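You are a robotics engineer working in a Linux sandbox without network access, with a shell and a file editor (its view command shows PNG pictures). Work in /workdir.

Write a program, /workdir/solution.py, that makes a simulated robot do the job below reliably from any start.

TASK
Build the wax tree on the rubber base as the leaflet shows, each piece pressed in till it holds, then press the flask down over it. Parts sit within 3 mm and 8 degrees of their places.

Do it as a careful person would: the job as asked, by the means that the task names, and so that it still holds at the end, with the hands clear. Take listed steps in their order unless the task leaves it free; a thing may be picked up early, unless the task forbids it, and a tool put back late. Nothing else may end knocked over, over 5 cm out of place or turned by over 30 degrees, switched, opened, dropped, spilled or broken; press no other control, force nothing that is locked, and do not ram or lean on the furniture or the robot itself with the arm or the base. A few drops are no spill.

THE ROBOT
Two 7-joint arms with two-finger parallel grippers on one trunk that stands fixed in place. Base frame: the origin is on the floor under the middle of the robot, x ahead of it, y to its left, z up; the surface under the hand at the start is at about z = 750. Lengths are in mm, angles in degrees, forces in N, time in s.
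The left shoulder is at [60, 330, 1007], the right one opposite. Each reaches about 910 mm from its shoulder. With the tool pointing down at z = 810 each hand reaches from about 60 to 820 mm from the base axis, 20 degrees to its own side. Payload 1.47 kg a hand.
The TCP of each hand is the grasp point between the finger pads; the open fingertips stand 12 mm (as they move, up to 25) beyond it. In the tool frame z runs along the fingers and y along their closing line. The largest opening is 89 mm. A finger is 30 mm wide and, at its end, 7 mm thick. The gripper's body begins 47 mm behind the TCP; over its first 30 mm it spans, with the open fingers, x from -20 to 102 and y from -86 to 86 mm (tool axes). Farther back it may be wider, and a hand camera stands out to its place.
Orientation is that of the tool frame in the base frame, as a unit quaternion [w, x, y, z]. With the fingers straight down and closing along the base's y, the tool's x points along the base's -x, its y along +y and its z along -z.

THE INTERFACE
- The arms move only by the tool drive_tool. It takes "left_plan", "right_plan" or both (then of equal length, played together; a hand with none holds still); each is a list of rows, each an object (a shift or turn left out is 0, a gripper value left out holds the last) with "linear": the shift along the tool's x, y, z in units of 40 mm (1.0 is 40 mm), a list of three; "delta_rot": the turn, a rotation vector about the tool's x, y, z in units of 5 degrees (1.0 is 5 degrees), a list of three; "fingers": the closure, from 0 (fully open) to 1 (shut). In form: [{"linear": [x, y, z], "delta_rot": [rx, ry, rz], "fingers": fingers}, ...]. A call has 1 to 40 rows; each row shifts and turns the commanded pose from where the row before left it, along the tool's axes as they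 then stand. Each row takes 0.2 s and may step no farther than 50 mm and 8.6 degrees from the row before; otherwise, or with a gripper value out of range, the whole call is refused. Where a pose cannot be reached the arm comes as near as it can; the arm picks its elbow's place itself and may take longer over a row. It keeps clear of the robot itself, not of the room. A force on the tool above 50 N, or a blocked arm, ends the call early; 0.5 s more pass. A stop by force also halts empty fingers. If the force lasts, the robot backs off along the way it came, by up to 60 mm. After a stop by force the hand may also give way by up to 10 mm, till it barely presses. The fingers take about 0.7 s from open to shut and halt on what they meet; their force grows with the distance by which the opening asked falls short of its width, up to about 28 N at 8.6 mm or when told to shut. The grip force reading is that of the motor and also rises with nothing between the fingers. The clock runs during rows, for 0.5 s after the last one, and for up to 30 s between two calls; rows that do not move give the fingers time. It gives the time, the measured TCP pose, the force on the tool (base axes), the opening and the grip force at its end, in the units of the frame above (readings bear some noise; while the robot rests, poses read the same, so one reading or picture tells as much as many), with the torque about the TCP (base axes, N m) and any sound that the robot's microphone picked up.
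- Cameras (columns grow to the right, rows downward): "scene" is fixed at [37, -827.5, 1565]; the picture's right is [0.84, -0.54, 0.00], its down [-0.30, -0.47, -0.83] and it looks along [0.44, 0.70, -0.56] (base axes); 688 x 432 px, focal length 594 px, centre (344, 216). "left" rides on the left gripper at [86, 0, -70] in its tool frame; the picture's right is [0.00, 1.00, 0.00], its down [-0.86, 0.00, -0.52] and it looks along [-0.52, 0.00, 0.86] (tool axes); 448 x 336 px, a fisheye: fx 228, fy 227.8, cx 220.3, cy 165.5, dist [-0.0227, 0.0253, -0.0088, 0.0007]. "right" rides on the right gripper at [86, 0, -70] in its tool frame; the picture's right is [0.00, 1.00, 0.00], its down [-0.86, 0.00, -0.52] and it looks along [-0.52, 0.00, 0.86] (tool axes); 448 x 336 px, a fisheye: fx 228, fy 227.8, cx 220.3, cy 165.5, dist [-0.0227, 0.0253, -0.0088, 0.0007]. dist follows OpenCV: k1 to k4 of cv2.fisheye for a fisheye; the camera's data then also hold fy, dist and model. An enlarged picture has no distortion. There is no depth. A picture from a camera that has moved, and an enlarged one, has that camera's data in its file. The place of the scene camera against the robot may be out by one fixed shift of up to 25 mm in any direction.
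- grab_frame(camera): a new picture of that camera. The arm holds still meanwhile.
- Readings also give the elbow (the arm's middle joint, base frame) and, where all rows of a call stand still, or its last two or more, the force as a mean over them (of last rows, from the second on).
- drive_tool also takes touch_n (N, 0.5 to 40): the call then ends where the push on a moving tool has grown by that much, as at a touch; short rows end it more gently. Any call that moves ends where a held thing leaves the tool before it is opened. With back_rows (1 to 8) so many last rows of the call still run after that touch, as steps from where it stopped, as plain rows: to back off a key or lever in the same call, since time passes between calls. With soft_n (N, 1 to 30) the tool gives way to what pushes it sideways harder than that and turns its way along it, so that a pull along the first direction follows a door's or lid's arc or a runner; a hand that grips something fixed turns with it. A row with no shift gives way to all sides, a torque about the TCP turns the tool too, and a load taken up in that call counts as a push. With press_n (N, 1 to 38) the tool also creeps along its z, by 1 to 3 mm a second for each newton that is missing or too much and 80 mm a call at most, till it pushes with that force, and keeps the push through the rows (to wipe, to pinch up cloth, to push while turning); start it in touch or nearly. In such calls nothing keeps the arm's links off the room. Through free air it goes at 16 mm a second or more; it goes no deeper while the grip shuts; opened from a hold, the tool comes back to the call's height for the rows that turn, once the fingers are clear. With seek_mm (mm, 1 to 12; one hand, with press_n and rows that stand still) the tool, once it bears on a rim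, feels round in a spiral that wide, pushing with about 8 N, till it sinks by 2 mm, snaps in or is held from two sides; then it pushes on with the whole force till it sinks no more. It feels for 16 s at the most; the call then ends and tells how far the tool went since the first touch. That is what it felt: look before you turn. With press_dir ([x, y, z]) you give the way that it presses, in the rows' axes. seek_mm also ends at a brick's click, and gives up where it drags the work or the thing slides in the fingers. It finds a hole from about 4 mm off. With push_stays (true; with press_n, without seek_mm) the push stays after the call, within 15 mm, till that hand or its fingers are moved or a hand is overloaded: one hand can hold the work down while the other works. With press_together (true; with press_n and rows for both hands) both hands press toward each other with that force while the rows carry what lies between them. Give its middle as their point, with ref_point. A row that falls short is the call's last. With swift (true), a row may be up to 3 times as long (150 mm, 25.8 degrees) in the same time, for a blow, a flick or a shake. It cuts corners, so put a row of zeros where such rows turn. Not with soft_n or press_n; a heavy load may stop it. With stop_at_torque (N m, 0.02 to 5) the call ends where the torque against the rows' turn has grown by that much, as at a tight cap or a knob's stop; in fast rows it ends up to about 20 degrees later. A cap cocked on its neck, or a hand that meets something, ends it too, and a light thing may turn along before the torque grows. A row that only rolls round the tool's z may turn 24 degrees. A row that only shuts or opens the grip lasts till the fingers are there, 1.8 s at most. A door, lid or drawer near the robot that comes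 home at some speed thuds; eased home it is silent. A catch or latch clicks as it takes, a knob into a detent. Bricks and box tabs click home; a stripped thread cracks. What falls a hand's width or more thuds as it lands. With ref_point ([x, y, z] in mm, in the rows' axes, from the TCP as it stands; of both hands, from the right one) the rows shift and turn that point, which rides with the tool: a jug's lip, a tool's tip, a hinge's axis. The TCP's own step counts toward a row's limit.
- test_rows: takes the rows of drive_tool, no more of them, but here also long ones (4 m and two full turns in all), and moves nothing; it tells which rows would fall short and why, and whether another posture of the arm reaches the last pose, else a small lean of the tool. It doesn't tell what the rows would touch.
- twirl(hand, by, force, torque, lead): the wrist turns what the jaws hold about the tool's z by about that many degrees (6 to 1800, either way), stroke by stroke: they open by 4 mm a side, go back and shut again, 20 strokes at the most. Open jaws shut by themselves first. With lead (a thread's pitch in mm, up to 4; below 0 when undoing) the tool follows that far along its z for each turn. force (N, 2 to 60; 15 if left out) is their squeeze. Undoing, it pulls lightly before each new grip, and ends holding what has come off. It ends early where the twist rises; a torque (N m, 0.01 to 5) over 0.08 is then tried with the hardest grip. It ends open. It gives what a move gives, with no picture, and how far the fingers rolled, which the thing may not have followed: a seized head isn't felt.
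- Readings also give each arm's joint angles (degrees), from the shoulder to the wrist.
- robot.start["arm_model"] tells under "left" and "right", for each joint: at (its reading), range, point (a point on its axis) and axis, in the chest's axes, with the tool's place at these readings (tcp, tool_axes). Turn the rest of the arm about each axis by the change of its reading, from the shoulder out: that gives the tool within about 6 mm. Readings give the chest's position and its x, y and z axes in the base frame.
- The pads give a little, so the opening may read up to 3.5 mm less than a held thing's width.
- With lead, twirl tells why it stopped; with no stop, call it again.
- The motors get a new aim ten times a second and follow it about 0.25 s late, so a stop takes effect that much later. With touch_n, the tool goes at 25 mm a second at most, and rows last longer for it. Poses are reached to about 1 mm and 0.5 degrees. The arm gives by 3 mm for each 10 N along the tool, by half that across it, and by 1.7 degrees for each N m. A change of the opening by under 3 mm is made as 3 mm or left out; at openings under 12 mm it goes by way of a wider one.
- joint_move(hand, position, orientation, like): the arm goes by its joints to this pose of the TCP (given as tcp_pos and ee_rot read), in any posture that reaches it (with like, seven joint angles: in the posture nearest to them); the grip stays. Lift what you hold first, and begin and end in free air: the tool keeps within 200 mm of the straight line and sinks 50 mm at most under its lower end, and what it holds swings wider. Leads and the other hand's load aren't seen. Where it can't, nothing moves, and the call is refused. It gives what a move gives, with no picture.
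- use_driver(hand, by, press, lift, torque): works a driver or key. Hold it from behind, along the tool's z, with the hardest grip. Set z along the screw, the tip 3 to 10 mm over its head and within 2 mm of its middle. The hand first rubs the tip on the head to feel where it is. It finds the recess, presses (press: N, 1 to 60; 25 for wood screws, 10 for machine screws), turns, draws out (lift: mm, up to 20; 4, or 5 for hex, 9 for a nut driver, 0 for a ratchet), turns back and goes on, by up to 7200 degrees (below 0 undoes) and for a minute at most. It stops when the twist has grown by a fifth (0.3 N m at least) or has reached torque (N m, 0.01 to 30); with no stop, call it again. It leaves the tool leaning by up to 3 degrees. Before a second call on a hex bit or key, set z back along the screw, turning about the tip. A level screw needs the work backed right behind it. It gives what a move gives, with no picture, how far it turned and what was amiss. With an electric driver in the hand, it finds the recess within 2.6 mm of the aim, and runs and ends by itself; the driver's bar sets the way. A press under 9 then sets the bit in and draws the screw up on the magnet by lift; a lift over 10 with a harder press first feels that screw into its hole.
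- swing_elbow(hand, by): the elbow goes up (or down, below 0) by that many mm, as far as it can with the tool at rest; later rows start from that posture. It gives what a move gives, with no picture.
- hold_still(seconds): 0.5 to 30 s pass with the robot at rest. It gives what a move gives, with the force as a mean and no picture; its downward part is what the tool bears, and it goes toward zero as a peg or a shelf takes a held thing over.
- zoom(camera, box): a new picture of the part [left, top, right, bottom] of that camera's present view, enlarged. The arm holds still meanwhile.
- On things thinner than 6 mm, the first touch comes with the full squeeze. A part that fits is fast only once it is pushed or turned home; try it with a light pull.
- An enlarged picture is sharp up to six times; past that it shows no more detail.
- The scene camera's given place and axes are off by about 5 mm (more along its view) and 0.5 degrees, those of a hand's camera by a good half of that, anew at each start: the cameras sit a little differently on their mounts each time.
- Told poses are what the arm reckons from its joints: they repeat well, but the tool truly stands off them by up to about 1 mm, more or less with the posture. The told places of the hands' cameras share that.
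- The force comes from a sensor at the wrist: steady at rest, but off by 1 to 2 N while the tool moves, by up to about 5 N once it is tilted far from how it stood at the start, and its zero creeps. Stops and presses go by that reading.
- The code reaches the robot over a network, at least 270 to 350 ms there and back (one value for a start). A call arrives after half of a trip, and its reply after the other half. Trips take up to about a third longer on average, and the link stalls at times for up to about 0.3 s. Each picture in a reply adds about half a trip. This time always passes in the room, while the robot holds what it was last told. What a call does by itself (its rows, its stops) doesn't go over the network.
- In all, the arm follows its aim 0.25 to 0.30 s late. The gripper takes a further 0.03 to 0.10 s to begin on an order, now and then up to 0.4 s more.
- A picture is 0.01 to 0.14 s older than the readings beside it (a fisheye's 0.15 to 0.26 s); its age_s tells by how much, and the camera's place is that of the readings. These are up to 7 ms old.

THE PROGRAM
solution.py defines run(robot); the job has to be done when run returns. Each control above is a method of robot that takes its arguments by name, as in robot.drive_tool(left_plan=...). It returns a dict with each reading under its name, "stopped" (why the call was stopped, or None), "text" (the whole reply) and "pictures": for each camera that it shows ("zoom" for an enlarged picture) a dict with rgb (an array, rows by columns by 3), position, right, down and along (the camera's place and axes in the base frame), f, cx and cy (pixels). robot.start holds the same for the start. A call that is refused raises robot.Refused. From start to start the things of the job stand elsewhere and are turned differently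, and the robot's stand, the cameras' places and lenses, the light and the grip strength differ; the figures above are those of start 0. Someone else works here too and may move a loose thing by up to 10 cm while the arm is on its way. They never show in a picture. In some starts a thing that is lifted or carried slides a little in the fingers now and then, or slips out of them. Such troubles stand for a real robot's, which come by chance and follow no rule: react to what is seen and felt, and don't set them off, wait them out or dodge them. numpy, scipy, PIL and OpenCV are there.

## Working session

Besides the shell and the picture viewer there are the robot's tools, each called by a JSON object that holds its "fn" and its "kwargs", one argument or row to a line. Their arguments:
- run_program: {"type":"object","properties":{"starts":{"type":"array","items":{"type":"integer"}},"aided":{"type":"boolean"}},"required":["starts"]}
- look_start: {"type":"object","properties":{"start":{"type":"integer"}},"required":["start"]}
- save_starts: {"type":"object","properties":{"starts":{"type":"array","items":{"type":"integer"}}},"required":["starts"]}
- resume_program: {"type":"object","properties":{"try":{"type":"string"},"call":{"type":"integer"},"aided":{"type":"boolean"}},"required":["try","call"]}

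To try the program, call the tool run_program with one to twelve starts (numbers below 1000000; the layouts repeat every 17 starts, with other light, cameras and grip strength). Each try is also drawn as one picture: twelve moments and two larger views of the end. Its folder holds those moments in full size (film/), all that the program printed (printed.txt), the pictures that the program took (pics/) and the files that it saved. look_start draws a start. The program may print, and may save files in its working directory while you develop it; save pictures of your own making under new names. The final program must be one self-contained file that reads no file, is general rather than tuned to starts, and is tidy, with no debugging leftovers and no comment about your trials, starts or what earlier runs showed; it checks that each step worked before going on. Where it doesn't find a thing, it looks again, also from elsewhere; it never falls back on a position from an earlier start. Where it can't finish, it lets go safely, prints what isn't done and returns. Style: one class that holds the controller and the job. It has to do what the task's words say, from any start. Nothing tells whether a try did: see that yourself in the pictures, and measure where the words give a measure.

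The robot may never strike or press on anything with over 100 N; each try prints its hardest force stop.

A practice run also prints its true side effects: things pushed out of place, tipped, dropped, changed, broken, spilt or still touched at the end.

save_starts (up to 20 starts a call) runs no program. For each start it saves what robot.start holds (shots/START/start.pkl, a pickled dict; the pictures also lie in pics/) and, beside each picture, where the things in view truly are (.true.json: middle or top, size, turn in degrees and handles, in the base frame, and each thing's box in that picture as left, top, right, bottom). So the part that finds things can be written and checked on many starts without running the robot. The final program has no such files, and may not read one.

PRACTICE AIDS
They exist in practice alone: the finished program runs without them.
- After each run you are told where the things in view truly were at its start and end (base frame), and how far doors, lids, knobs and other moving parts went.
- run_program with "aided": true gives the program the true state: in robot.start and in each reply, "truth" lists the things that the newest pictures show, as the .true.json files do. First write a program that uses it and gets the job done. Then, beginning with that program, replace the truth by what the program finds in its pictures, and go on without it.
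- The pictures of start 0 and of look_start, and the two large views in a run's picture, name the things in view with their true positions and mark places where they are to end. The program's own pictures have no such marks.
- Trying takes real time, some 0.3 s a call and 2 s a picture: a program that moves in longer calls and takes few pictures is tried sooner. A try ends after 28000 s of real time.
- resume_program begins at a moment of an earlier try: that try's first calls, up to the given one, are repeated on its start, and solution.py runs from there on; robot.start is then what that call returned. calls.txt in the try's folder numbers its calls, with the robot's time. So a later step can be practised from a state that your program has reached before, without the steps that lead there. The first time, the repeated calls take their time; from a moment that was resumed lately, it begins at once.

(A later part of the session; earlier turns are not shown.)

```bash
cd /workdir; cat src/c_vision2.py src/d_arm.py src/d_grasp.py
```

```text
# ---------------------------------------------------------------- finding things

# How each kind of thing can lie: its tilt, and the height of what it rests on.
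RESTING = {'stem': [(90, 0)], 'signet': [(85, 0)], 'dome': [(82, 0)], 'band': [(0, 5), (88, 0)],
           'red tier': [(0, 0), (0, BOARD_HEIGHT), (-110, 0)], 'yellow tier': [(0, 0), (0, BOARD_HEIGHT), (-114, 0)]}


def pixel_grid(view, spacing=1):
    rows, columns = np.mgrid[:view.size[0]:spacing, :view.size[1]:spacing]
    return np.dstack([columns, rows]) + (spacing - 1) / 2


def screen_off(view, screens):
    """Adds screens to a view, and notes which of its pixels are still free of them."""
    view.screens = view.screens + screens
    spots = at_height(view, pixel_grid(view, 4), TABLE + 10)
    hidden = screened(view, spots.reshape(-1, 3)).reshape(spots.shape[:2])
    view.free = cv2.resize(np.uint8(hidden), view.size[::-1], interpolation=cv2.INTER_NEAREST) == 0


def middle(thing):
    return apply(thing.pose, thing.shape.middle)


def laid(kind, spot, yaw, tilt, support=0):
    """The pose of a thing that rests with its middle over a spot."""
    pose = turn(Z, yaw) @ turn(Y, tilt)
    shape = SHAPES[kind]
    return shift([*(spot - apply(pose, shape.middle))[:2], TABLE + support - apply(pose, shape.points)[:, 2].min()]) @ pose


def thing_at(kind, pose, doubt):
    showing = sunk(SHAPES[kind], PEG_DEPTH) if kind == 'band' and pose[2, 2] > 0.7 else SHAPES[kind]
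    return Record(kind=kind, shape=SHAPES[kind], score=0.0, seat=None, **vars(body([(showing, np.eye(4))], pose, doubt)))


def patches(view, colour):
    """The patches of a colour that have the size of a part, as masks."""
    scale = project(view, at_height(view, np.array(view.size[::-1]) / 2, TABLE))[1] / view.f
    share = likeness(view, colour) * view.free
    coloured = share > {'blue': 0.15, 'yellow': 0.2}.get(colour, 0.4)
    gap = 12 if colour == 'yellow' else 4
    count, labels = cv2.connectedComponents(cv2.dilate(np.uint8(coloured), np.ones((int(gap / scale) + 1,) * 2)))
    masks = (coloured & (labels == label) for label in range(1, count))
    return [mask for mask in masks if 25 < mask.sum() * scale ** 2 < 3000 and share[mask].max() > 0.6
            and mask[2:-2, 2:-2].sum() == mask.sum()]


def recognise(view, colour, patch):
    """The thing of that colour whose silhouette best explains a patch of the picture, with its score."""
    def centre(mask):
        moments = cv2.moments(np.uint8(mask), True)
        return np.array([moments['m10'], moments['m01']]) / max(moments['m00'], 1)

    def overlap(mask):
        return np.count_nonzero(mask & patch) / np.count_nonzero((mask & view.free) | patch)

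    seen, things = centre(patch), []
    for kind, tilt, support in ((kind, *way) for kind in RESTING if SHAPES[kind].colour == colour for way in RESTING[kind]):
        shape, guesses = SHAPES[kind], []
        height = apply(laid(kind, np.zeros(3), 0, tilt, support), shape.middle)[2]
        spot = at_height(view, seen, height)
        for yaw in np.arange(0, 360 if tilt else shape.period, 15):
            pose = laid(kind, spot, yaw, tilt, support)
            mask, slide = paint(view, [(shape, pose)])[0] > 0, 0
            for _ in range(3):
                step = np.int32(np.round(seen - centre(mask & view.free)))
                mask, slide = np.roll(mask, step, axis=(1, 0)), slide + step
            guesses.append((overlap(mask), shift(at_height(view, seen + slide, height) - spot) @ pose))
        lean = 15 if 'tier' in kind else 4
        for share, pose in sorted(guesses, key=lambda guess: -guess[0])[:3]:
            thing = thing_at(kind, pose, (5, 5, lean / 3, lean, lean, 15))
            if share > 0.2:
                fit([thing], [view], (5, 4, 3, 2, 1.2))
                thing.score = overlap(paint(view, [(shape, thing.pose)])[0] > 0) * (0.5 + 0.5 * thing.match)
            things.append(thing)
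    return max(things, key=lambda thing: thing.score)


def edge_field(view):
    """For each pixel how much darker it is than its surroundings, and its edge's strength along a doubled angle."""
    tone = np.dstack([np.log(view.light + 20), 4 * view.hue])
    across, down = (cv2.Sobel(tone, cv2.CV_32F, *order, scale=1 / 8) for order in ((1, 0), (0, 1)))
    strength = (across ** 2 + down ** 2).sum(axis=2) + 0.02 ** 2
    dark = np.clip(cv2.GaussianBlur(tone[..., 0], (0, 0), view.f / 40) - tone[..., 0], -0.1, 0.3) / 0.2
    field = np.dstack([dark, (across ** 2 - down ** 2).sum(axis=2) / strength, 2 * (across * down).sum(axis=2) / strength])
    return np.float32(field * view.free[..., None])


def flask_scores(view, field, poses):
    """How well each pose of the flask fits: by the edges along its rims and sides, and by its rows of holes."""
    eye = np.einsum('nij,ni->nj', poses[:, :3, :3], view.pose[:3, 3] - poses[:, :3, 3])
    bearing = np.arctan2(eye[:, 1], eye[:, 0])[:, None]
    spread = np.arccos(FLASK_RADIUS / np.maximum(np.hypot(eye[:, 0], eye[:, 1]), FLASK_RADIUS))[:, None]

    def pixels(angle, height):
        local = np.stack(np.broadcast_arrays(FLASK_RADIUS * np.cos(angle), FLASK_RADIUS * np.sin(angle), height), axis=-1)
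        return project(view, local @ poses[:, :3, :3].transpose(0, 2, 1) + poses[:, None, :3, 3])[0]

    def values(places):
        return sample(field, places) * in_picture(view, places)[..., None]

    def edge(line):
        way = np.diff(line, axis=1) @ np.array([1, 1j])
        return -np.mean(values((line[:, 1:] + line[:, :-1]) / 2)[..., 1:] @ np.array([1, -1j]) * np.exp(2j * np.angle(way)), axis=1).real

    near = bearing + spread * np.linspace(-0.95, 0.95, 30)
    far = bearing + np.pi + (np.pi - spread) * np.linspace(-0.95, 0.95, 40)
    facing = sum(edge(pixels(bearing + side * spread, np.linspace(0, FLASK_LENGTH, 25))) for side in (1, -1))
    inside = 0
    for end, band, opens in ((0, FLASK_BAND, eye[:, 2] < 0), (FLASK_LENGTH, FLASK_LENGTH - FLASK_BAND, eye[:, 2] > FLASK_LENGTH)):
        facing += edge(pixels(near, end)) + 0.5 * edge(pixels(near, band))
        inside += opens * edge(pixels(far, end))
    round_about = bearing + 0.7 * spread * np.linspace(-1, 1, 30)
    dark = sum(values(pixels(round_about, FLASK_LENGTH / 2 + row * FLASK_HOLE_PITCH))[..., 0] for row in range(-2, 3))
    holes = np.abs(np.mean((dark - dark.mean(axis=1, keepdims=True)) * np.exp(1j * FLASK_HOLES * round_about), axis=1))
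    return (np.minimum(spread[:, 0], 1) * facing + inside) / 5, holes / 2


def fit_flask(view, field, pose, doubt, pivot=None, axes=np.eye(3)):
    """Narrows a cloud of poses, spread by doubt about a pivot or the flask's middle, down to the one that fits best."""
    doubt = np.add(doubt, 1e-4)
    random, mean, spread = np.random.default_rng(0), np.zeros(6), np.diag(doubt ** 2)
    centre = apply(pose, SHAPES['flask'].middle)
    pivot, scale = centre if pivot is None else pivot, project(view, centre)[1] / view.f
    for _ in range(9):
        changes = random.multivariate_normal(mean, spread, 300)
        spins = Rotation.from_rotvec(changes[:, 3:] @ axes.T, degrees=True).as_matrix()
        poses = np.tile(pose, (len(changes), 1, 1))
        poses[:, :3, :3], poses[:, :3, 3] = spins @ pose[:3, :3], pivot + changes[:, :3] @ axes.T + spins @ (pose[:3, 3] - pivot)
        blurred = cv2.GaussianBlur(field, (0, 0), np.clip(0.15 * np.sqrt(np.trace(spread)) / scale, 1, 6))
        edges, holes = flask_scores(view, blurred, poses)
        best = np.argsort(0.002 * np.sum((changes / doubt) ** 2, axis=1) - edges - holes)[:25]
        spread, mean = np.cov(changes[best].T) + 0.1 * spread, changes[best].mean(axis=0)
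    flask = thing_at('flask', poses[best[0]], doubt)
    flask.match, flask.score = edges[best[0]], np.sqrt(max(edges[best[0]] * holes[best[0]], 0))
    return flask


def find_flask(view):
    """The flask: lying where grey specks are thickest in the picture, or standing where it fits best."""
    field = edge_field(view)
    scale = (view.pose[2, 3] - TABLE - 70) / view.f
    spots = at_height(view, pixel_grid(view), TABLE + FLASK_LENGTH / 2)
    over_table = np.all((spots > MAP[0, 0] + 100 * X) & (spots < MAP[-1, -1] + 100 * Z), axis=2)
    smooth = cv2.GaussianBlur(field[..., 0], (0, 0), 2.5 / scale)
    bends = [cv2.Sobel(smooth, cv2.CV_32F, *order) for order in ((2, 0), (0, 2), (1, 1))]
    specks = np.maximum(-(bends[0] + bends[1]) - np.hypot(bends[0] - bends[1], 2 * bends[2]), 0)
    specks = cv2.GaussianBlur(specks * cv2.erode(likeness(view, 'grey'), np.ones((5, 5))), (0, 0), 25 / scale) * over_table
    spot = spots.reshape(-1, 3)[specks.argmax()]
    spot = spot + 25 * unit(spot - view.pose[:3, 3])
    best = max((fit_flask(view, field, laid('flask', spot, yaw, 90), (10, 10, 0, 0, 0, 10)) for yaw in range(0, 180, 30)),
               key=lambda flask: flask.score)
    flasks = [fit_flask(view, field, best.pose @ shift(row * FLASK_HOLE_PITCH * Z), best.doubt / 3) for row in (-1, 0, 1)]
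    standing = np.array([shift([x, y, TABLE]) for x, y, _ in [spot, *spots[::8, ::8][over_table[::8, ::8]]]])
    merit = np.prod(flask_scores(view, cv2.GaussianBlur(field, (0, 0), 3), standing), axis=0)
    flasks += [fit_flask(view, field, pose, (6, 6, 0, 0, 0, 0)) for pose in standing[np.argsort(-merit)[:3]]]
    return max(flasks, key=lambda flask: flask.score)


def brightness_steps(views, spots, way):
    """How much brighter the table plane looks just beyond each spot than just before it."""
    total, count = 0, 0
    for view in views:
        before, beyond = (project(view, spots + reach * way)[0] for reach in (-4, 5))
        shown = np.prod([in_picture(view, pixels) * sample(np.float32(view.free), pixels) for pixels in (before, beyond)], axis=0)
        total += shown * np.clip(np.log((sample(view.light, beyond) + 5) / (sample(view.light, before) + 5)), -0.3, 0.3)
        count += shown
    return total / np.maximum(count, 1)


def find_leaflet(views):
    """The pose of the middle of the leaflet's lower edge, x pointing into it; None where it doesn't show."""
    best, found = 0.08, None
    depths, sides = np.arange(520, 1000, 3.0), np.arange(-500, 800, 5.0)
    for yaw in range(-30, 31, 2):
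        spots = apply(turn(Z, yaw), np.dstack(np.broadcast_arrays(depths[:, None], sides, TABLE)))
        steps = cv2.blur(np.float32(brightness_steps(views, spots, turn(Z, yaw)[:3, 0])), (int(LEAFLET_WIDTH / 5), 1),
                         borderType=cv2.BORDER_CONSTANT)
        if steps.max() > best:
            best, found = steps.max(), shift(spots.reshape(-1, 3)[steps.argmax()]) @ turn(Z, yaw)
    return found


def find_wall(views):
    """The y of the table's left edge, where the wall stands, or of as much of the table as shows."""
    sides = np.arange(440, 640, 2.0)
    spots = np.dstack(np.broadcast_arrays(np.arange(500, 880, 5.0), sides[:, None], TABLE))
    steps = np.percentile(brightness_steps(views, spots, Y), 25, axis=1)
    return sides[steps.argmax()] - 4 if steps.max() > 0.08 else sides[-1]


MAP_CELL = 3.0
MAP = np.dstack(np.broadcast_arrays(np.arange(200, 950, MAP_CELL)[:, None], np.arange(-450, 680, MAP_CELL), TABLE + BOARD_HEIGHT))


def find_base(view):
    """The base, where a black disc of its size shows best on the table."""
    pixels = project(view, MAP)[0]
    shown = in_picture(view, pixels) * sample(np.float32(view.free), pixels)
    black = shown * sample(likeness(view, 'black'), pixels)
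    radius = MAP_CELL * np.hypot(*np.mgrid[-24:25, -24:25])
    inside, around = (np.float32(zone / zone.sum()) for zone in (radius < 50, (radius > 58) & (radius < 72)))
    disc = cv2.filter2D(black, -1, inside) - cv2.filter2D(black + 0.7 * (1 - shown), -1, around)
    base = thing_at('base', shift(MAP.reshape(-1, 3)[disc.argmax()] - BOARD_HEIGHT * Z), (5, 5, 0.3, 0.1, 0.1, 0))
    fit([base], [view], (8, 5, 3, 2, 1.2))
    base.score = disc.max() * base.match
    return base


def wood_in(view):
    """For each cell of the map how much a board shows there, and whether the cell is in view."""
    top, foot = project(view, MAP)[0], project(view, MAP - BOARD_HEIGHT * Z)[0]
    shown = in_picture(view, top) * in_picture(view, foot) * sample(np.float32(view.free), top) > 0.9
    return shown * np.minimum(sample(likeness(view, 'wood'), top), sample(likeness(view, 'wood'), foot)), shown


def board_cells(wood):
    """The cells of the map that the boards cover, filled in where things stand on them."""
    solid_wood = cv2.morphologyEx(np.uint8(wood > 0.35), cv2.MORPH_OPEN, np.ones((5, 5)))
    cells = np.zeros(wood.shape, np.uint8)
    for contour in cv2.findContours(solid_wood, cv2.RETR_EXTERNAL, cv2.CHAIN_APPROX_SIMPLE)[0]:
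        if cv2.contourArea(contour) * MAP_CELL ** 2 > 1500:
            cv2.fillConvexPoly(cells, cv2.convexHull(contour), 1)
    return cells > 0


# ---------------------------------------------------------------- gripper and arm

FULL_OPENING = 88.8
# The fingers go to smaller openings than this by way of a wider one.
LEAST_OPENING = 12.5
FINGER_HALF_WIDTH = 16.0
CAMERA = frame(np.c_[Y, unit([-0.8558, 0, -0.5174]), unit([-0.5174, 0, 0.8558])], (86.2, 0, -70))
HAND_BALLS = np.array([(0, 0, -260, 65), (0, 0, -190, 65), (0, 0, -120, 65), (88, 0, -85, 42),
                       (0, 45, -45, 40), (0, -45, -45, 40), (0, 40, 0, 25), (0, -40, 0, 25)])


def fingertip(opening):
    """How far the fingertips stand beyond the TCP; they swing on 55 mm links."""
    return np.sqrt(55 ** 2 - (opening / 2 - 8.93) ** 2) - 30.04


def finger_shape(opening):
    """The two fingers' ends as a hand camera sees them."""
    tip, pieces = fingertip(opening), []
    for half, corner, short, inner, outer in ((15, 4, 0.7, 0.25, 1), (17.2, 4, 1.2, 1, 6.4), (9.4, 9.4, 7.2, 6.4, 13.4)):
        rim = [(half - corner + corner * np.cos(a), tip - short - corner + corner * np.sin(a))
               for a in np.linspace(0, np.pi / 2, 5)] + [(half, tip - 36)]
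        slab = np.array([(side * x, opening / 2 + y, z) for side in (1, -1) for x, z in rim for y in (inner, outer)])
        pieces += [slab, slab * [1, -1, 1]]
    return solid('black', pieces, skin=np.zeros((0, 3)))


def gripper_boxes(opening):
    """Boxes (low, high) round the +y half of the hand, the finger first; the bulky ones have room to spare."""
    tip, gap = fingertip(opening), opening / 2
    return np.array([
        [(-FINGER_HALF_WIDTH, gap, tip - 48), (FINGER_HALF_WIDTH, gap + 6.5, tip)],
        [(-6, gap, tip - 48), (6, gap + 13.4, tip - 6.5)],
        [(-9.5, gap, tip - 48), (9.5, gap + 13.4, tip - 10)],
        [(-20, gap, -55), (20, gap + 24, tip - 34)],
        [(-14, 0, -85), (14, gap + 52, -18)],
        [(-28, 0, -100), (30, 56, -42)],
        [(-66, 0, -135), (0, 26, -66)],
        [(-46, 0, -160), (46, 54, -80)],
        [(62, 0, -112), (116, 26, -52)],
        [(0, 0, -160), (95, 14, -90)],
        [(-58, 0, -305), (58, 58, -145)]], float)


def hand_screens(tool, opening, count=None):
    """The first so many of the hand's boxes, from the fingers back, as screens that hide what lies behind them."""
    boxes = gripper_boxes(opening)[:count]
    boxes[4, 0, 1], boxes[5, 1] = opening / 2, (20, 90, -47)
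    boxes += np.array([[-0.7], [0.7]])
    return [(tool, np.minimum(*box * side), np.maximum(*box * side)) for box in boxes for side in ([1, 1, 1], [1, -1, 1])]


def clearance(tools, opening, points, most=15.0):
    """For each tool pose the least distance from the hand to the points; below zero where they meet."""
    boxes = gripper_boxes(opening)
    middles, halves = np.float32(boxes.mean(axis=1)), np.float32(boxes[:, 1] - boxes[:, 0]) / 2
    points = np.float32(points)
    least = np.full(len(tools), most)
    for index, tool in enumerate(np.float32(tools)):
        local = (points - tool[:3, 3]) @ tool[:3, :3]
        local[:, 1] = np.abs(local[:, 1])
        near = (local[:, 2] < 25 + most) & (local[:, 1] < opening / 2 + 60 + most) & (np.abs(local[:, 0] - 25) < 91 + most)
        if near.any():
            beyond = np.abs(local[near, None] - middles) - halves
            distance = np.linalg.norm(np.maximum(beyond, 0), axis=2) + np.minimum(beyond.max(axis=2), 0)
            least[index] = min(most, distance.min())
    return least


def hand_corners(tools, opening, first=0):
    """The corners of the hand's boxes, from the given box on, for each tool pose."""
    corners = np.vstack([box_corners((low[0], -high[1], low[2]), high) for low, high in gripper_boxes(opening)[first:]])
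    return corners @ tools[:, :3, :3].transpose(0, 2, 1) + tools[:, None, :3, 3]


def grip_pose(spot, closing, pointing, opening, depth, across=0.0):
    """The tool pose that has the spot between the pads: so deep behind the tips, so far off their middle."""
    pointing = unit(pointing - closing * (pointing @ closing))
    side = np.cross(closing, pointing)
    return frame(np.c_[side, closing, pointing], spot - across * side - (fingertip(opening) - depth) * pointing)


def gaze_pose(eye, azimuth, elevation):
    """The tool pose that puts the hand's camera at a place, upright and looking down by the elevation."""
    return shift(eye) @ turn(Z, azimuth) @ turn(Y, elevation) @ frame(np.c_[-Y, -Z, X]) @ inverse(CAMERA)


def read_arm(start, side):
    model = start['arm_model'][side]
    chest = frame(np.array(start['chest axes']).T, start['chest position'])
    axes = np.array(model['axis']) @ chest[:3, :3].T
    limits = np.array(model['range']) + [20, -20]
    limits[1], limits[3] = (-100, 100), (28, 172)
    return Record(zero=np.array(model['at']), limits=limits, points=apply(chest, model['point']),
                  axes=axes / np.linalg.norm(axes, axis=1)[:, None],
                  tool=chest @ frame(Rotation.from_matrix(np.array(model['tool_axes']).T).as_matrix(), model['tcp']))


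def arm_chain(arm, joints):
    """For rows of joint angles: a point on each joint's axis, the axes, and the tool's pose."""
    count = len(joints)
    rotation, origin = np.tile(np.eye(3), (count, 1, 1)), np.zeros((count, 3))
    points, axes = np.zeros((2, count, 7, 3))
    for k, angle in enumerate(np.radians(joints - arm.zero).T):
        points[:, k], axes[:, k] = rotation @ arm.points[k] + origin, rotation @ arm.axes[k]
        cross = np.cross(np.eye(3), arm.axes[k])
        rotation = rotation @ (np.eye(3) + np.sin(angle)[:, None, None] * cross
                               + (1 - np.cos(angle))[:, None, None] * (cross @ cross))
        origin = points[:, k] - rotation @ arm.points[k]
    tools = np.tile(np.eye(4), (count, 1, 1))
    tools[:, :3, :3], tools[:, :3, 3] = rotation @ arm.tool[:3, :3], rotation @ arm.tool[:3, 3] + origin
    return points, axes, tools


def arm_balls(arm, joints):
    """For rows of joint angles the middles of balls that enclose the arm and its hand, and their radii."""
    points, _, tools = arm_chain(arm, joints)
    links = [np.linspace(points[:, start], points[:, end], 5, axis=1) for start, end in ((1, 3), (3, 4))]
    hand = HAND_BALLS[:, :3] @ tools[:, :3, :3].transpose(0, 2, 1) + tools[:, None, :3, 3]
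    return np.concatenate([*links, hand], axis=1), np.r_[[75] * 10, HAND_BALLS[:, 3]]


def solve_arm(arm, tools, seeds, rounds=30):
    """Joint angles near the seeds for each tool pose, and whether they reach it.  The last joint may overrun."""
    joints = np.array(seeds, float)
    freedom = np.array([1, 1, 0.3, 1, 1, 1])
    for _ in range(rounds):
        points, axes, now = arm_chain(arm, joints)
        miss = np.c_[tools[:, :3, 3] - now[:, :3, 3], 250 * (tools[:, :3, 2] - now[:, :3, 2])]
        slope = np.concatenate([np.cross(axes, now[:, None, :3, 3] - points),
                                250 * np.cross(axes, now[:, None, :3, 2])], axis=2)[:, :6] * freedom[:, None]
        step = np.linalg.solve(slope @ slope.transpose(0, 2, 1) + 100 * np.eye(6), slope @ miss[..., None])[..., 0]
        step = np.degrees(step) * freedom
        joints[:, :6] += step * np.minimum(1, 20 / (np.abs(step).max(axis=1, keepdims=True) + 1e-9))
        joints[:, :6] = np.clip(joints[:, :6], *arm.limits[:6].T)
    _, axes, now = arm_chain(arm, joints)
    have, want = now[:, :3, 0], tools[:, :3, 0]
    joints[:, 6] += np.degrees(np.arctan2(np.sum(np.cross(have, want) * axes[:, 6], axis=1), np.sum(have * want, axis=1)))
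    return joints, np.linalg.norm(miss, axis=1) < 2


def ease(arm, joints, wall):
    """How comfortable postures are: about the degrees left to the nearest limit, less for a low or far-out elbow."""
    points = arm_chain(arm, joints)[0]
    margin = np.minimum(joints - arm.limits[:, 0], arm.limits[:, 1] - joints).min(axis=1)
    elbow, wrist = points[:, 3], points[:, 5]
    room = np.min([elbow[:, 2] - 1050, wrist[:, 2] - TABLE - 95, wall - 135 - elbow[:, 1], wall - 95 - wrist[:, 1],
                   np.linalg.norm((wrist - points[:, 0])[:, :2], axis=1) - 150], axis=0)
    return np.minimum(np.minimum(margin, room / 2), 25) - 0.02 * (np.abs(joints[:, 2]) + np.abs(joints[:, 4]))


def postures(arm, tools, wall):
    """The most comfortable elbow-up posture for each tool pose, and its ease (far below zero if out of reach)."""
    toward = tools[:, :3, 3] - 200 * tools[:, :3, 2] - arm.points[0]
    bearing = np.sign(arm.axes[0, 2]) * np.degrees(np.arctan2(toward[:, 1], toward[:, 0]))
    starts = np.array([(-0.6 * swivel, 10, swivel, 110, roll, 40, 0) for swivel in (-45, 0, 45) for roll in (-70, 0, 70)])
    seeds = starts + bearing[:, None, None] * np.eye(7)[0]
    joints, reached = solve_arm(arm, np.repeat(tools, len(starts), axis=0), seeds.reshape(-1, 7))
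    joints[:, 6] = wrapped(joints[:, 6])
    comfort = np.where(reached, ease(arm, joints, wall), -1000).reshape(len(tools), -1)
    return joints.reshape(len(tools), -1, 7)[np.arange(len(tools)), comfort.argmax(axis=1)], comfort.max(axis=1)


# ---------------------------------------------------------------- grasps

RINGS = ('band', 'signet', 'dome')
# The thickness by which a standing ring is held, and the heights on it that the fingertips may have.
FACES = {'band': (5.4, (21, 24, 27)), 'signet': (9.9, (25, 28)), 'dome': (12.0, (24, 27))}
# A lying ring may lean to one side, and slips under a fingertip that is farther than this from the table.
LOW_SIDES = {'signet': 0.7, 'dome': 1.4}


def lowest(thing):
    return apply(thing.pose, thing.shape.points)[:, 2].min()


def stands(thing):
    return abs(thing.pose[2, 2]) > 0.7


def release_opening(width):
    return max(width + 4, LEAST_OPENING)


def room_merit(room):
    return 3 * np.sqrt(np.clip(room, 0, 4))


def grasp_record(tool, spot, width, merit, spare=7.0, rests=False):
    """A grasp: the fingers come with so much to spare, and rest on what the thing lies on or not."""
    return Record(tool=tool, spot=spot, width=width, opening=max(width + spare, LEAST_OPENING), merit=merit, rests=rests)


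def low_grasps(thing, height, width, rolls, pitches, offsets, spare=7.0):
    """Grasps of a lying thing at a height on its axis, with the fingertips beside it on the table.

    At no roll the camera is over the thing's upper end; a pitch above zero takes the camera down.
    """
    found, spot = [], apply(thing.pose, height * Z)
    rise = spot[2] - lowest(thing)
    for roll, pitch, across in itertools.product(rolls, pitches, offsets):
        forward = apply(turn(Z, roll), unit(thing.pose[:3, 2] * [1, 1, 0]))
        sine, cosine = np.sin(np.radians(pitch)), np.cos(np.radians(pitch))
        gap = FINGER_HALF_WIDTH * abs(sine) - across * sine
        if gap < min(rise - 0.8, LOW_SIDES.get(thing.kind, rise)):
            tool = grip_pose(spot, np.cross(forward, Z), -cosine * Z - sine * forward, width, (rise - gap) / cosine, across)
            merit = min(rise - gap, 3) - 0.015 * across ** 2 - 0.04 * abs(wrapped(roll, 180)) - 0.03 * abs(pitch)
            found.append(grasp_record(tool, spot, width, merit, spare, rests=True))
    return found


def top_grasps(thing, width, heights, yaws, pitches, offsets=(0,), spare=5.0):
    """Grasps of a standing thing from above, with the fingertips at one of these heights on it."""
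    found = []
    for yaw, height, pitch, across in itertools.product(yaws, heights, pitches, offsets):
        axes = thing.pose @ shift((height + 6) * Z) @ turn(Z, yaw) @ turn(Y, pitch)
        tool = grip_pose(axes[:3, 3], axes[:3, 1], -axes[:3, 2], width, 6, across)
        merit = 5 - 0.1 * abs(pitch) - 0.2 * (height - heights[0]) - 0.03 * across ** 2
        found.append(grasp_record(tool, axes[:3, 3], width, merit, spare))
    return found


def flask_grasps(thing):
    """Grasps of the flask's wall at either end: one finger inside, one outside."""
    found = []
    for end, yaw in itertools.product(thing.pose @ FLASK_ENDS, range(0, 360, 15)):
        place = end @ turn(Z, yaw) @ shift((FLASK_RADIUS - 1.8, 0, 10))
        for side, pitch in itertools.product((1, -1), (0, -15, 15, -30, 30)):
            tool = grip_pose(place[:3, 3], side * place[:3, 0], (place @ turn(X, pitch))[:3, 2], 4, 12)
            found.append(grasp_record(tool, place[:3, 3], 4, 4 - 0.1 * abs(pitch) + 2 * max(place[2, 0], abs(place[2, 2])), spare=16))
    return found


def grasps(thing):
    """The ways to take a thing so that it can be set upright."""
    if thing.kind == 'flask':
        return flask_grasps(thing)
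    if thing.kind in RINGS:
        if stands(thing):
            return top_grasps(thing, *FACES[thing.kind], (90, -90), (0, -15, 15, 30), (0, -4, 4, -8, 8))
        rolls = (0, -45, 45) if thing.kind == 'band' else (0, -12, 12, -24, 24)
        return low_grasps(thing, RING_CENTRE, 2 * RING_RADIUS, rolls, (0, 3, 6, 12), (0, -4, 4, -7, 7, 10))
    if stands(thing):
        return top_grasps(thing, 12.7, (19, 22) if thing.kind == 'stem' else (22, 27), range(0, 360, 12), (0, 15, 30), spare=10)
    if thing.kind == 'stem':
        return low_grasps(thing, 25, 12.6, (0,), (24, 28, 32, 35), (5, 7, 9, 11))
    return low_grasps(thing, 30, 12.6, (0,), (10, 20, 30), (0, 5, 9))


def rough_grasps(thing):
    """More ways to take a thing, good enough to move it to a better place."""
    if stands(thing):
        return top_grasps(thing, 20, (20,), (0, 180), (0, 15, 30, 45), (0, -6, 6)) if thing.kind in RINGS else []
    pitches, offsets = (0, 15, 28, -12, -24, -36), (0, -6, 6, -9, 9, -11)
    if thing.kind in RINGS:
        return low_grasps(thing, RING_CENTRE, 2 * RING_RADIUS, range(0, 360, 45 if thing.kind == 'band' else 15), pitches, offsets)
    return low_grasps(thing, 23 if thing.kind == 'stem' else 30, 12.6, (0, 180, -15, 15, 165, 195), pitches, offsets, spare=12)


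def end_grasps(thing):
    """Grasps of the lying stem from end to end, to get it out of a tight place."""
    if stands(thing) or thing.kind != 'stem':
        return []
    return low_grasps(thing, 20, 40, (90, -90), (0, 15, 28, -15, -30), (0, -6, 6, -10, 10))


def hooks(thing):
    """Tool poses that have a corner of the shut fingers in the bore of a lying ring."""
    corner = np.array([-FINGER_HALF_WIDTH, 0, fingertip(0)])
    centre = apply(thing.pose, RING_CENTRE * Z)
    return np.array([shift(centre) @ turn(Z, yaw) @ turn(Y, 225) @ shift(-corner) for yaw in range(0, 360, 10)])


def pushers(thing):
    """Tool poses that have the shut fingers' tips, flat side on, at the top of a ring that stands on its edge."""
    place = shift([*apply(thing.pose, RING_CENTRE * Z)[:2], TABLE + 14]) @ turn(Z, heading(thing.pose[:3, 0]))
    return np.array([place @ turn(Z, yaw) @ turn(Y, 180 + pitch) @ shift(-fingertip(0) * Z) for yaw in (90, -90) for pitch in (0, 25, -25)])
```

```bash
cd /workdir; cat src/e1_control.py src/e2_map.py
```

```text
# ---------------------------------------------------------------- the controller and the job

BUILD_ORDER = ['base', 'stem', 'red tier', *['band'] * 5, 'yellow tier', *['signet'] * 5, 'dome', 'flask']
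CUPS = [apply(turn(Z, yaw), CUP_CIRCLE * X) + (CUP_HEIGHT - PEG_DEPTH) * Z for yaw in (0, 72, -72, 144, -144)]
# For each part the earlier one that bears it, and its place on that.
SEATS = [None, (0, 7.5 * Z), (0, 37.5 * Z), *((2, cup) for cup in CUPS), (2, 46.4 * Z), *((8, cup) for cup in CUPS),
         (8, (46.2 - PEG_DEPTH) * Z), (0, 8 * Z)]
# How far each kind of part goes into its seat.
DEPTHS = {'stem': 16.5, 'red tier': 10, 'yellow tier': 10, 'flask': 13, **dict.fromkeys(RINGS, PEG_DEPTH)}
# How far above its seat a part stands before it is pressed in.
LOOSE = 1.5
# How far above a seat's mouth a part is lined up with it.
HOVER = 2.5
# The opening at which both fingertips stand on the flask's rim.
STRADDLE = 79.0
CRUISE_HEIGHT = TABLE + 215
LOOK_HEIGHT = TABLE + 320
SURVEY_HEIGHT = TABLE + 330
# Camera places (x, y) and elevations from which the whole table shows.
SURVEY = {'right': [(620, -180, 87), (450, -180, 105)],
          'left': [(620, 90, 87), (450, 90, 105), (450, 360, 105), (620, 360, 87)]}
SURVEY_OFFSETS = [(0, 0, 0), (45, -70, -30), (-40, 70, -30)]
# Where on the table both hands work with ease.
WORK_SPOT = (500, 100)
DOWNWARD = np.array([turn(Z, yaw) @ turn(X, 180) for yaw in range(0, 360, 45)])
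ATTEMPTS = 14
TOUCH = 3.0
SEATING = 5.0
PRESSES = (16, 24, 34)
TREE_MATCH = 0.4
LEAST_EASE = 2.0
LEAST_ROOM = 0.4
LEAST_SCORE = {'black': 0.3, 'red': 0.25, 'yellow': 0.22, 'green': 0.25, 'blue': 0.1, 'pink': 0.25, 'grey': 0.3}


class WaxTreeBuilder:
    """Drives both arms, keeps track of what lies on the table, and does the job."""

    def __init__(self, robot):
        self.robot = robot
        self.hands = [Record(name=name, side=side, arm=read_arm(robot.start, name), lens=robot.start['pictures'][name], mount=np.eye(4),
                             balance=np.ones(3), calibrated=False, load=None, station=None)
                      for name, side in (('left', 1), ('right', -1))]
        self.wall = 480.0
        self.front = 620.0
        self.leaflet = None
        self.wood = np.zeros(MAP.shape[:2])
        self.things = []
        self.tree = None
        self.snags = []
        self.snapped = False
        self.random = np.random.default_rng(0)
        self.read(robot.start)

    # ------------------------------------------------------------ moving

    def other(self, hand):
        return self.hands[hand is self.hands[0]]

    def read(self, reply):
        for hand in self.hands:
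            if f'{hand.name}_tcp_pos' in reply:
                rotation = Rotation.from_quat(np.roll(reply[f'{hand.name}_ee_rot'], -1)).as_matrix()
                hand.pose = frame(rotation, reply[f'{hand.name}_tcp_pos'])
                hand.joints = np.array(reply[f'{hand.name}_joint angles'])
                hand.opening = reply[f'{hand.name}_opening']
                hand.force = np.array(reply[f'{hand.name}_contact_force'])
        self.snapped |= 'snap' in str(reply.get('heard'))
        return reply

    def drive(self, hand, rows, **options):
        return self.read(self.robot.drive_tool(**{f'{hand.name}_plan': rows}, **options))

    def glide(self, hand, *targets, step=35.0, **options):
        """Moves the tool along straight lines; tells whether it went all the way."""
        rows, pose = [], hand.pose
        for target in targets:
            change = difference(pose, target)
            count = int(max(np.linalg.norm(change[:3]) / step, np.linalg.norm(change[3:]) / 7)) + 1
            for _ in range(count):
                along, about = (change / count).reshape(2, 3) @ pose[:3, :3]
                rows.append({'linear': (along / 40).tolist(), 'delta_rot': (about / 5).tolist()})
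                pose = nudged(pose, change / count)
        rows.append({'linear': [0, 0, 0]})
        return not any(self.drive(hand, rows[first:first + 40], **options)['stopped'] for first in range(0, len(rows), 40))

    def set_opening(self, hand, opening):
        self.drive(hand, [{'fingers': float(np.clip(1 - opening / FULL_OPENING, 0, 1))}])

    def extremes(self, hand, pose):
        """The outermost points of the hand and its load at a tool pose."""
        points = hand_corners(pose[None], hand.opening)[0]
        return np.vstack([points, apply(pose @ hand.load.grip, hand.load.shape.points)]) if hand.load else points

    def gate(self, hand, pose):
        """A pose in free air over the given one, drawn in from the leaflet, the wall and the end of the reach."""
        outward = (pose[:3, 3] - 250 * pose[:3, 2] - hand.arm.points[0]) * [1, 1, 0]
        spot = pose[:3, 3] - unit(outward) * max(np.linalg.norm(outward) - 560, 0)
        spot[2] += max(CRUISE_HEIGHT - self.extremes(hand, pose)[:, 2].min(), 0)
        return frame(pose[:3, :3], np.minimum(spot, [self.front, self.wall - 140, np.inf]))

    def swing(self, hand, target, joints, splits=3):
        """Goes by the joints to a pose in free air; by halves where the way would dip, stray or is refused."""
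        like = solve_arm(hand.arm, target[None], [joints])[0][0]
        path = np.linspace(hand.joints, like, 11)
        tools = arm_chain(hand.arm, path)[2]
        points = np.vstack([self.extremes(hand, tool) for tool in tools])
        if not splits or (points[:, 2].min() > CRUISE_HEIGHT - 30 and np.all(points[:, :2] < [self.front + 110, self.wall - 20])):
            quaternion = np.roll(Rotation.from_matrix(target[:3, :3]).as_quat(), 1)
            try:
                return not self.read(self.robot.joint_move(hand=hand.name, position=target[:3, 3].tolist(),
                                                           orientation=quaternion.tolist(), like=like.tolist()))['stopped']
            except self.robot.Refused:
                if not splits:
                    return False
        return self.swing(hand, self.gate(hand, tools[5]), path[5], splits - 1) and self.swing(hand, target, like, splits - 1)

    def cruise(self, hand, target, joints=None):
        """Goes up and across to the gate of a pose, in the posture that leads down to those joint angles."""
        if joints is None:
            joints = postures(hand.arm, target[None], self.wall)[0][0]
        leave, hand.station = self.gate(hand, hand.pose), None
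        risen = np.abs(difference(hand.pose, leave)).max() < 5 or self.glide(hand, between(hand.pose, leave), leave)
        return risen and self.swing(hand, self.gate(hand, target), joints)

    def come_down(self, hand, target):
        return self.glide(hand, between(target, hand.pose), target)

    def travel(self, hand, target, joints=None):
        return self.cruise(hand, target, joints) and self.come_down(hand, target)

    def lower(self, hand, distance, step=0.7, force=TOUCH):
        """Lowers the hand gently by that far at the most; tells whether it touched something."""
        count = int(np.clip(np.ceil(distance / step), 1, 38))
        rows = [{'linear': (-hand.pose[2, :3] * distance / count / 40).tolist()}] * count
        return bool(self.drive(hand, rows, touch_n=force)['stopped'])

    def park(self, hand):
        place = shift((330, hand.side * 370, CRUISE_HEIGHT + 60)) @ turn(X, 180)
        if hand.station != 'parked' and any(self.travel(hand, place) for _ in range(2)):
            hand.station = 'parked'

    # ------------------------------------------------------------ looking

    def look(self, hand, spot, size):
        """An enlarged picture, so many mm wide, round a spot."""
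        lens = hand.lens
        local = apply(inverse(hand.pose @ CAMERA), spot)
        outward = np.radians(angle_between(local, Z)) * local[:2] / (np.linalg.norm(local[:2]) + 1e-9)
        half = np.clip(lens['f'] * np.arctan(size / 2 / np.linalg.norm(local)), 28, 160)
        middle = np.clip([lens['cx'], lens['cy']] + lens['f'] * outward, half, lens['rgb'].shape[1::-1] - half)
        box = np.int32(np.r_[middle - half, middle + half]).tolist()
        picture = self.robot.zoom(camera=hand.name, box=box)['pictures']['zoom']
        axes = Rotation.from_matrix(np.c_[picture['right'], picture['down'], picture['along']]).as_matrix()
        told = frame(axes, picture['position'])
        view = make_view(picture, told @ hand.mount, hand.balance)
        view.tool = hand.pose = told @ inverse(CAMERA)
        screen_off(view, hand_screens(view.tool, hand.opening, 6) + hand_screens(self.other(hand).pose, self.other(hand).opening))
        return view

    def calibrate(self, hand):
        """Balances the camera's colours on the table, and finds its place on the hand from the fingertips."""
        view = self.look(hand, apply(hand.pose @ CAMERA, 300 * Z), 600)
        spots = at_height(view, pixel_grid(view), TABLE)
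        red, blue = np.median(view.hue[(np.abs(spots[..., 0] - 580) < 90) & view.free], axis=0)
        hand.balance = hand.balance / 3 / np.array([red, 1 - red - blue, blue])
        self.set_opening(hand, 20)
        view = self.look(hand, apply(hand.pose, 12 * Z), 70)
        view.screens, view.doubt, told = [], 3.0, view.pose
        fit([body([(finger_shape(hand.opening), np.eye(4))], view.tool, 0)], [view], (4, 3, 2, 1.2, 0.7, 0.5))
        hand.mount = hand.mount @ inverse(told) @ view.pose
        hand.calibrated = True

    def leaflet_screens(self):
        return [] if self.leaflet is None else [(self.leaflet @ turn(Y, LEAFLET_LEAN), *LEAFLET_BOX)]

    def fixed_screens(self):
        """The leaflet and the tree: what shows there is no loose part."""
        standing = [(shape, self.tree.pose @ pose) for shape, pose in self.tree.parts[1:]] if self.tree else []
        standing += [(thing.shape, thing.pose) for thing in self.things if thing.seat]
        return self.leaflet_screens() + [(pose, shape.points.min(axis=0) - 4, shape.points.max(axis=0) + 4) for shape, pose in standing]

    def sightings(self, view, flask):
        """The loose things that a view shows."""
        screen_off(view, self.fixed_screens())
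        wanted = self.wanted()
        colours = {SHAPES[kind].colour for kind in wanted if kind in RESTING}
        seen = [recognise(view, colour, patch) for colour in sorted(colours) for patch in patches(view, colour)]
        seen += [find_flask(view)] if flask else []
        seen += [find_base(view)] if 'base' in wanted else []
        return [thing for thing in seen if thing.kind in wanted and thing.score > LEAST_SCORE[thing.shape.colour]]

    def wanted(self):
        """The kinds of the parts that are still loose."""
        return BUILD_ORDER[len(self.tree.parts) if self.tree else 0:]

    def sweep(self, offset):
        """Pictures of the whole table."""
        views = []
        for hand in self.hands[::-1]:
            self.park(self.other(hand))
            for x, y, elevation in SURVEY[hand.name]:
                eye = np.minimum(np.add((x, y, SURVEY_HEIGHT), offset), [np.inf, self.wall - 120, np.inf])
                self.travel(hand, gaze_pose(eye, 0, elevation))
                if not hand.calibrated:
                    self.calibrate(hand)
                self.set_opening(hand, FULL_OPENING)
                views.append(self.look(hand, apply(hand.pose @ CAMERA, 300 * Z), 600))
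        return views

    def survey(self):
        """Makes the map anew, and looks again from elsewhere while a part is missing from it."""
        views, seen, seated = [], [], [thing for thing in self.things if thing.seat]
        for offset in SURVEY_OFFSETS:
            latest = self.sweep(offset)
            views += latest
            self.leaflet = find_leaflet(views)
            if self.leaflet is not None:
                self.front = apply(self.leaflet, [(0, -LEAFLET_WIDTH / 2, 0), (0, LEAFLET_WIDTH / 2, 0)])[:, 0].min() - 50
            seen += [thing for view in latest for thing in self.sightings(view, flask=True)]
            self.wall = find_wall(views)
            wood, shown = np.sum([wood_in(view) for view in views], axis=0)
            self.wood = wood / np.maximum(shown, 1)
            self.things = list(seated)
            for thing in sorted(seen, key=lambda thing: -thing.score):
                alike = [other for other in self.things if other.shape.colour == thing.shape.colour]
                if (sum(other.kind == thing.kind for other in alike) < self.wanted().count(thing.kind)
                        and all(np.linalg.norm((middle(other) - middle(thing))[:2]) > 22 for other in alike)):
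                    self.things.append(thing)
            if len(self.things) == len(self.wanted()):
                return

    def refresh(self, view, flask):
        """Renews the part of the map that a view shows."""
        def shown(thing, margin):
            pixels = project(view, apply(thing.pose, thing.shape.skin[::10]))[0]
            return in_picture(view, pixels, margin).all() and sample(np.float32(view.free), pixels).mean() > 0.7

        def outdated(thing):
            if thing.kind == 'flask' or thing.seat:
                return flask and not thing.seat
            return shown(thing, 25) or any(other.shape.colour == thing.shape.colour
                                           and np.linalg.norm(middle(other) - middle(thing)) < 20 for other in seen)

        seen = [thing for thing in self.sightings(view, flask) if shown(thing, 0)]
        self.things = seen + [thing for thing in self.things if not outdated(thing)]
        wood, cells = wood_in(view)
        self.wood[cells] = wood[cells]
        for thing in seen:
            self.settle(thing, view)

    def on_board(self, thing):
        cell = np.clip(np.round((middle(thing) - MAP[0, 0])[:2] / MAP_CELL), 0, np.array(MAP.shape[:2]) - 1)
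        return board_cells(self.wood)[tuple(np.int32(cell))]

    def settle(self, thing, view):
        """Slides a thing along the line of sight, if that is steep, till it rests on the table or a board, where it nearly does."""
        rests = TABLE + (5 if thing.kind == 'band' and thing.pose[2, 2] > 0.7 else BOARD_HEIGHT) * self.on_board(thing)
        if 'tier' in thing.kind:
            rests = TABLE + BOARD_HEIGHT * (lowest(thing) > TABLE + BOARD_HEIGHT / 2)
            if abs(rests - lowest(thing)) > 5 or 5 < angle_between(thing.pose[:3, 2], Z) < 45:
                return
        ray = middle(thing) - view.pose[:3, 3]
        ray = ray if angle_between(ray, -Z) < 65 else Z
        thing.pose = shift(ray * (rests - lowest(thing)) / ray[2]) @ thing.pose

    def best_lookout(self, hand, tools, merit):
        """Of these poses for looking, the best that is in reach and clear of everything, with its joint angles."""
        other = self.other(hand)
        joints, comfort = postures(hand.arm, tools, self.wall)
        (own, radii), (others, _) = arm_balls(hand.arm, joints), arm_balls(other.arm, other.joints[None])
        apart = (np.linalg.norm(own[:, :, None] - others, axis=3) - radii[:, None] - radii).min(axis=(1, 2))
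        merit = merit + np.minimum(comfort, 15) + 0.1 * np.minimum(apart, 70) - 0.02 * np.abs(joints - hand.joints).max(axis=1)
        merit[(comfort < 0) | (apart < 20) | (self.room(tools, FULL_OPENING, self.obstacles(), 30) < 25)] = -np.inf
        return (tools[merit.argmax()], joints[merit.argmax()]) if np.isfinite(merit.max()) else None

    def go_and_look(self, hand, tools, merit):
        lookout = self.best_lookout(hand, tools, merit)
        if not (lookout and self.travel(hand, *lookout)):
            return False
        if not hand.load and hand.opening < FULL_OPENING - 5:
            self.set_opening(hand, FULL_OPENING)
        return True

    def overlook(self, hand, spot, aside=0):
        """Takes the hand's camera to a place over a spot, at least so far aside; tells whether it could."""
        eyes = [(np.array([*spot[:2], LOOK_HEIGHT]) - apply(turn(Z, azimuth), away * X), azimuth)
                for away in (0, 60, 130, 200) if away >= aside for azimuth in range(0, 360, 30)]
        tools = np.array([gaze_pose(eye, azimuth, 90 - angle_between(spot - eye, -Z)) for eye, azimuth in eyes])
        return self.go_and_look(hand, tools, -0.05 * np.linalg.norm([eye - spot for eye, _ in eyes], axis=1))

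    def watch(self, hand, tool):
        """Takes the other hand's camera to where it will see the lower end of this hand's load, with the tool there."""
        spot, things = apply(tool @ hand.load.grip, 4 * Z), cKDTree(self.obstacles())
        own_sight, tools, merit = unit(spot - (tool @ CAMERA)[:3, 3]), [], []
        for azimuth, elevation in itertools.product(range(0, 360, 15), (22, 32, 42)):
            way = (turn(Z, azimuth) @ turn(Y, elevation))[:3, 0]
            ray = spot - np.arange(4, 200, 3)[:, None] * way
            gap = min(things.query(ray)[0].min(), clearance(tool[None], hand.opening, ray)[0], 6)
            across = np.linalg.norm(np.cross(way, own_sight))
            if gap < 2.5 or across < 0.5:
                continue
            for distance, (aside, steeper) in itertools.product((240, 310, 390), ((0, 0), (0, 15), (-28, 8), (28, 8))):
                tools.append(gaze_pose(spot - distance * way, azimuth + aside + 180, 180 - elevation - steeper))
                merit.append(2 * gap + 10 * across + 15 * abs(way @ tool[:3, 1]) - 0.04 * distance - 0.2 * elevation - 0.1 * abs(aside))
        if tools and self.go_and_look(self.other(hand), np.array(tools), np.array(merit)):
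            self.other(hand).station = 'watching'

    def obstacles(self, without=None):
        """Points all over what stands on the table."""
        clouds = [apply(thing.pose, thing.shape.skin) for thing in self.things if thing is not without]
        boards = board_cells(self.wood)
        rims = boards & ~(cv2.erode(np.uint8(boards), np.ones((3, 3))) > 0)
        clouds += [MAP[boards]] + [MAP[rims] - depth * Z for depth in (4, 8, 12)]
        if self.tree:
            clouds += [apply(self.tree.pose @ pose, shape.skin) for shape, pose in self.tree.parts]
        return np.vstack(clouds)

    def room(self, tools, opening, points, most=6.0):
        """For each tool pose the least distance from the hand to the points, the table, the leaflet and the wall."""
        corners = hand_corners(tools, opening, first=3)
        least = np.minimum(corners[..., 2] - TABLE - 3, self.wall - 15 - corners[..., 1]).min(axis=1)
        if self.leaflet is not None:
            face = apply(inverse(self.leaflet @ turn(Y, LEAFLET_LEAN)), hand_corners(tools, opening))
            least = np.minimum(least, np.max([-10 - face[..., 0], np.abs(face[..., 1]) - LEAFLET_WIDTH / 2 - 60], axis=0).min(axis=1))
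        near = np.linalg.norm(points - tools[:, :3, 3].mean(axis=0), axis=1) < 330 + np.ptp(tools[:, :3, 3], axis=0).max()
        free = least > 0
        least[free] = np.minimum(least[free], clearance(tools[free], opening, points[near], most))
        return least
```

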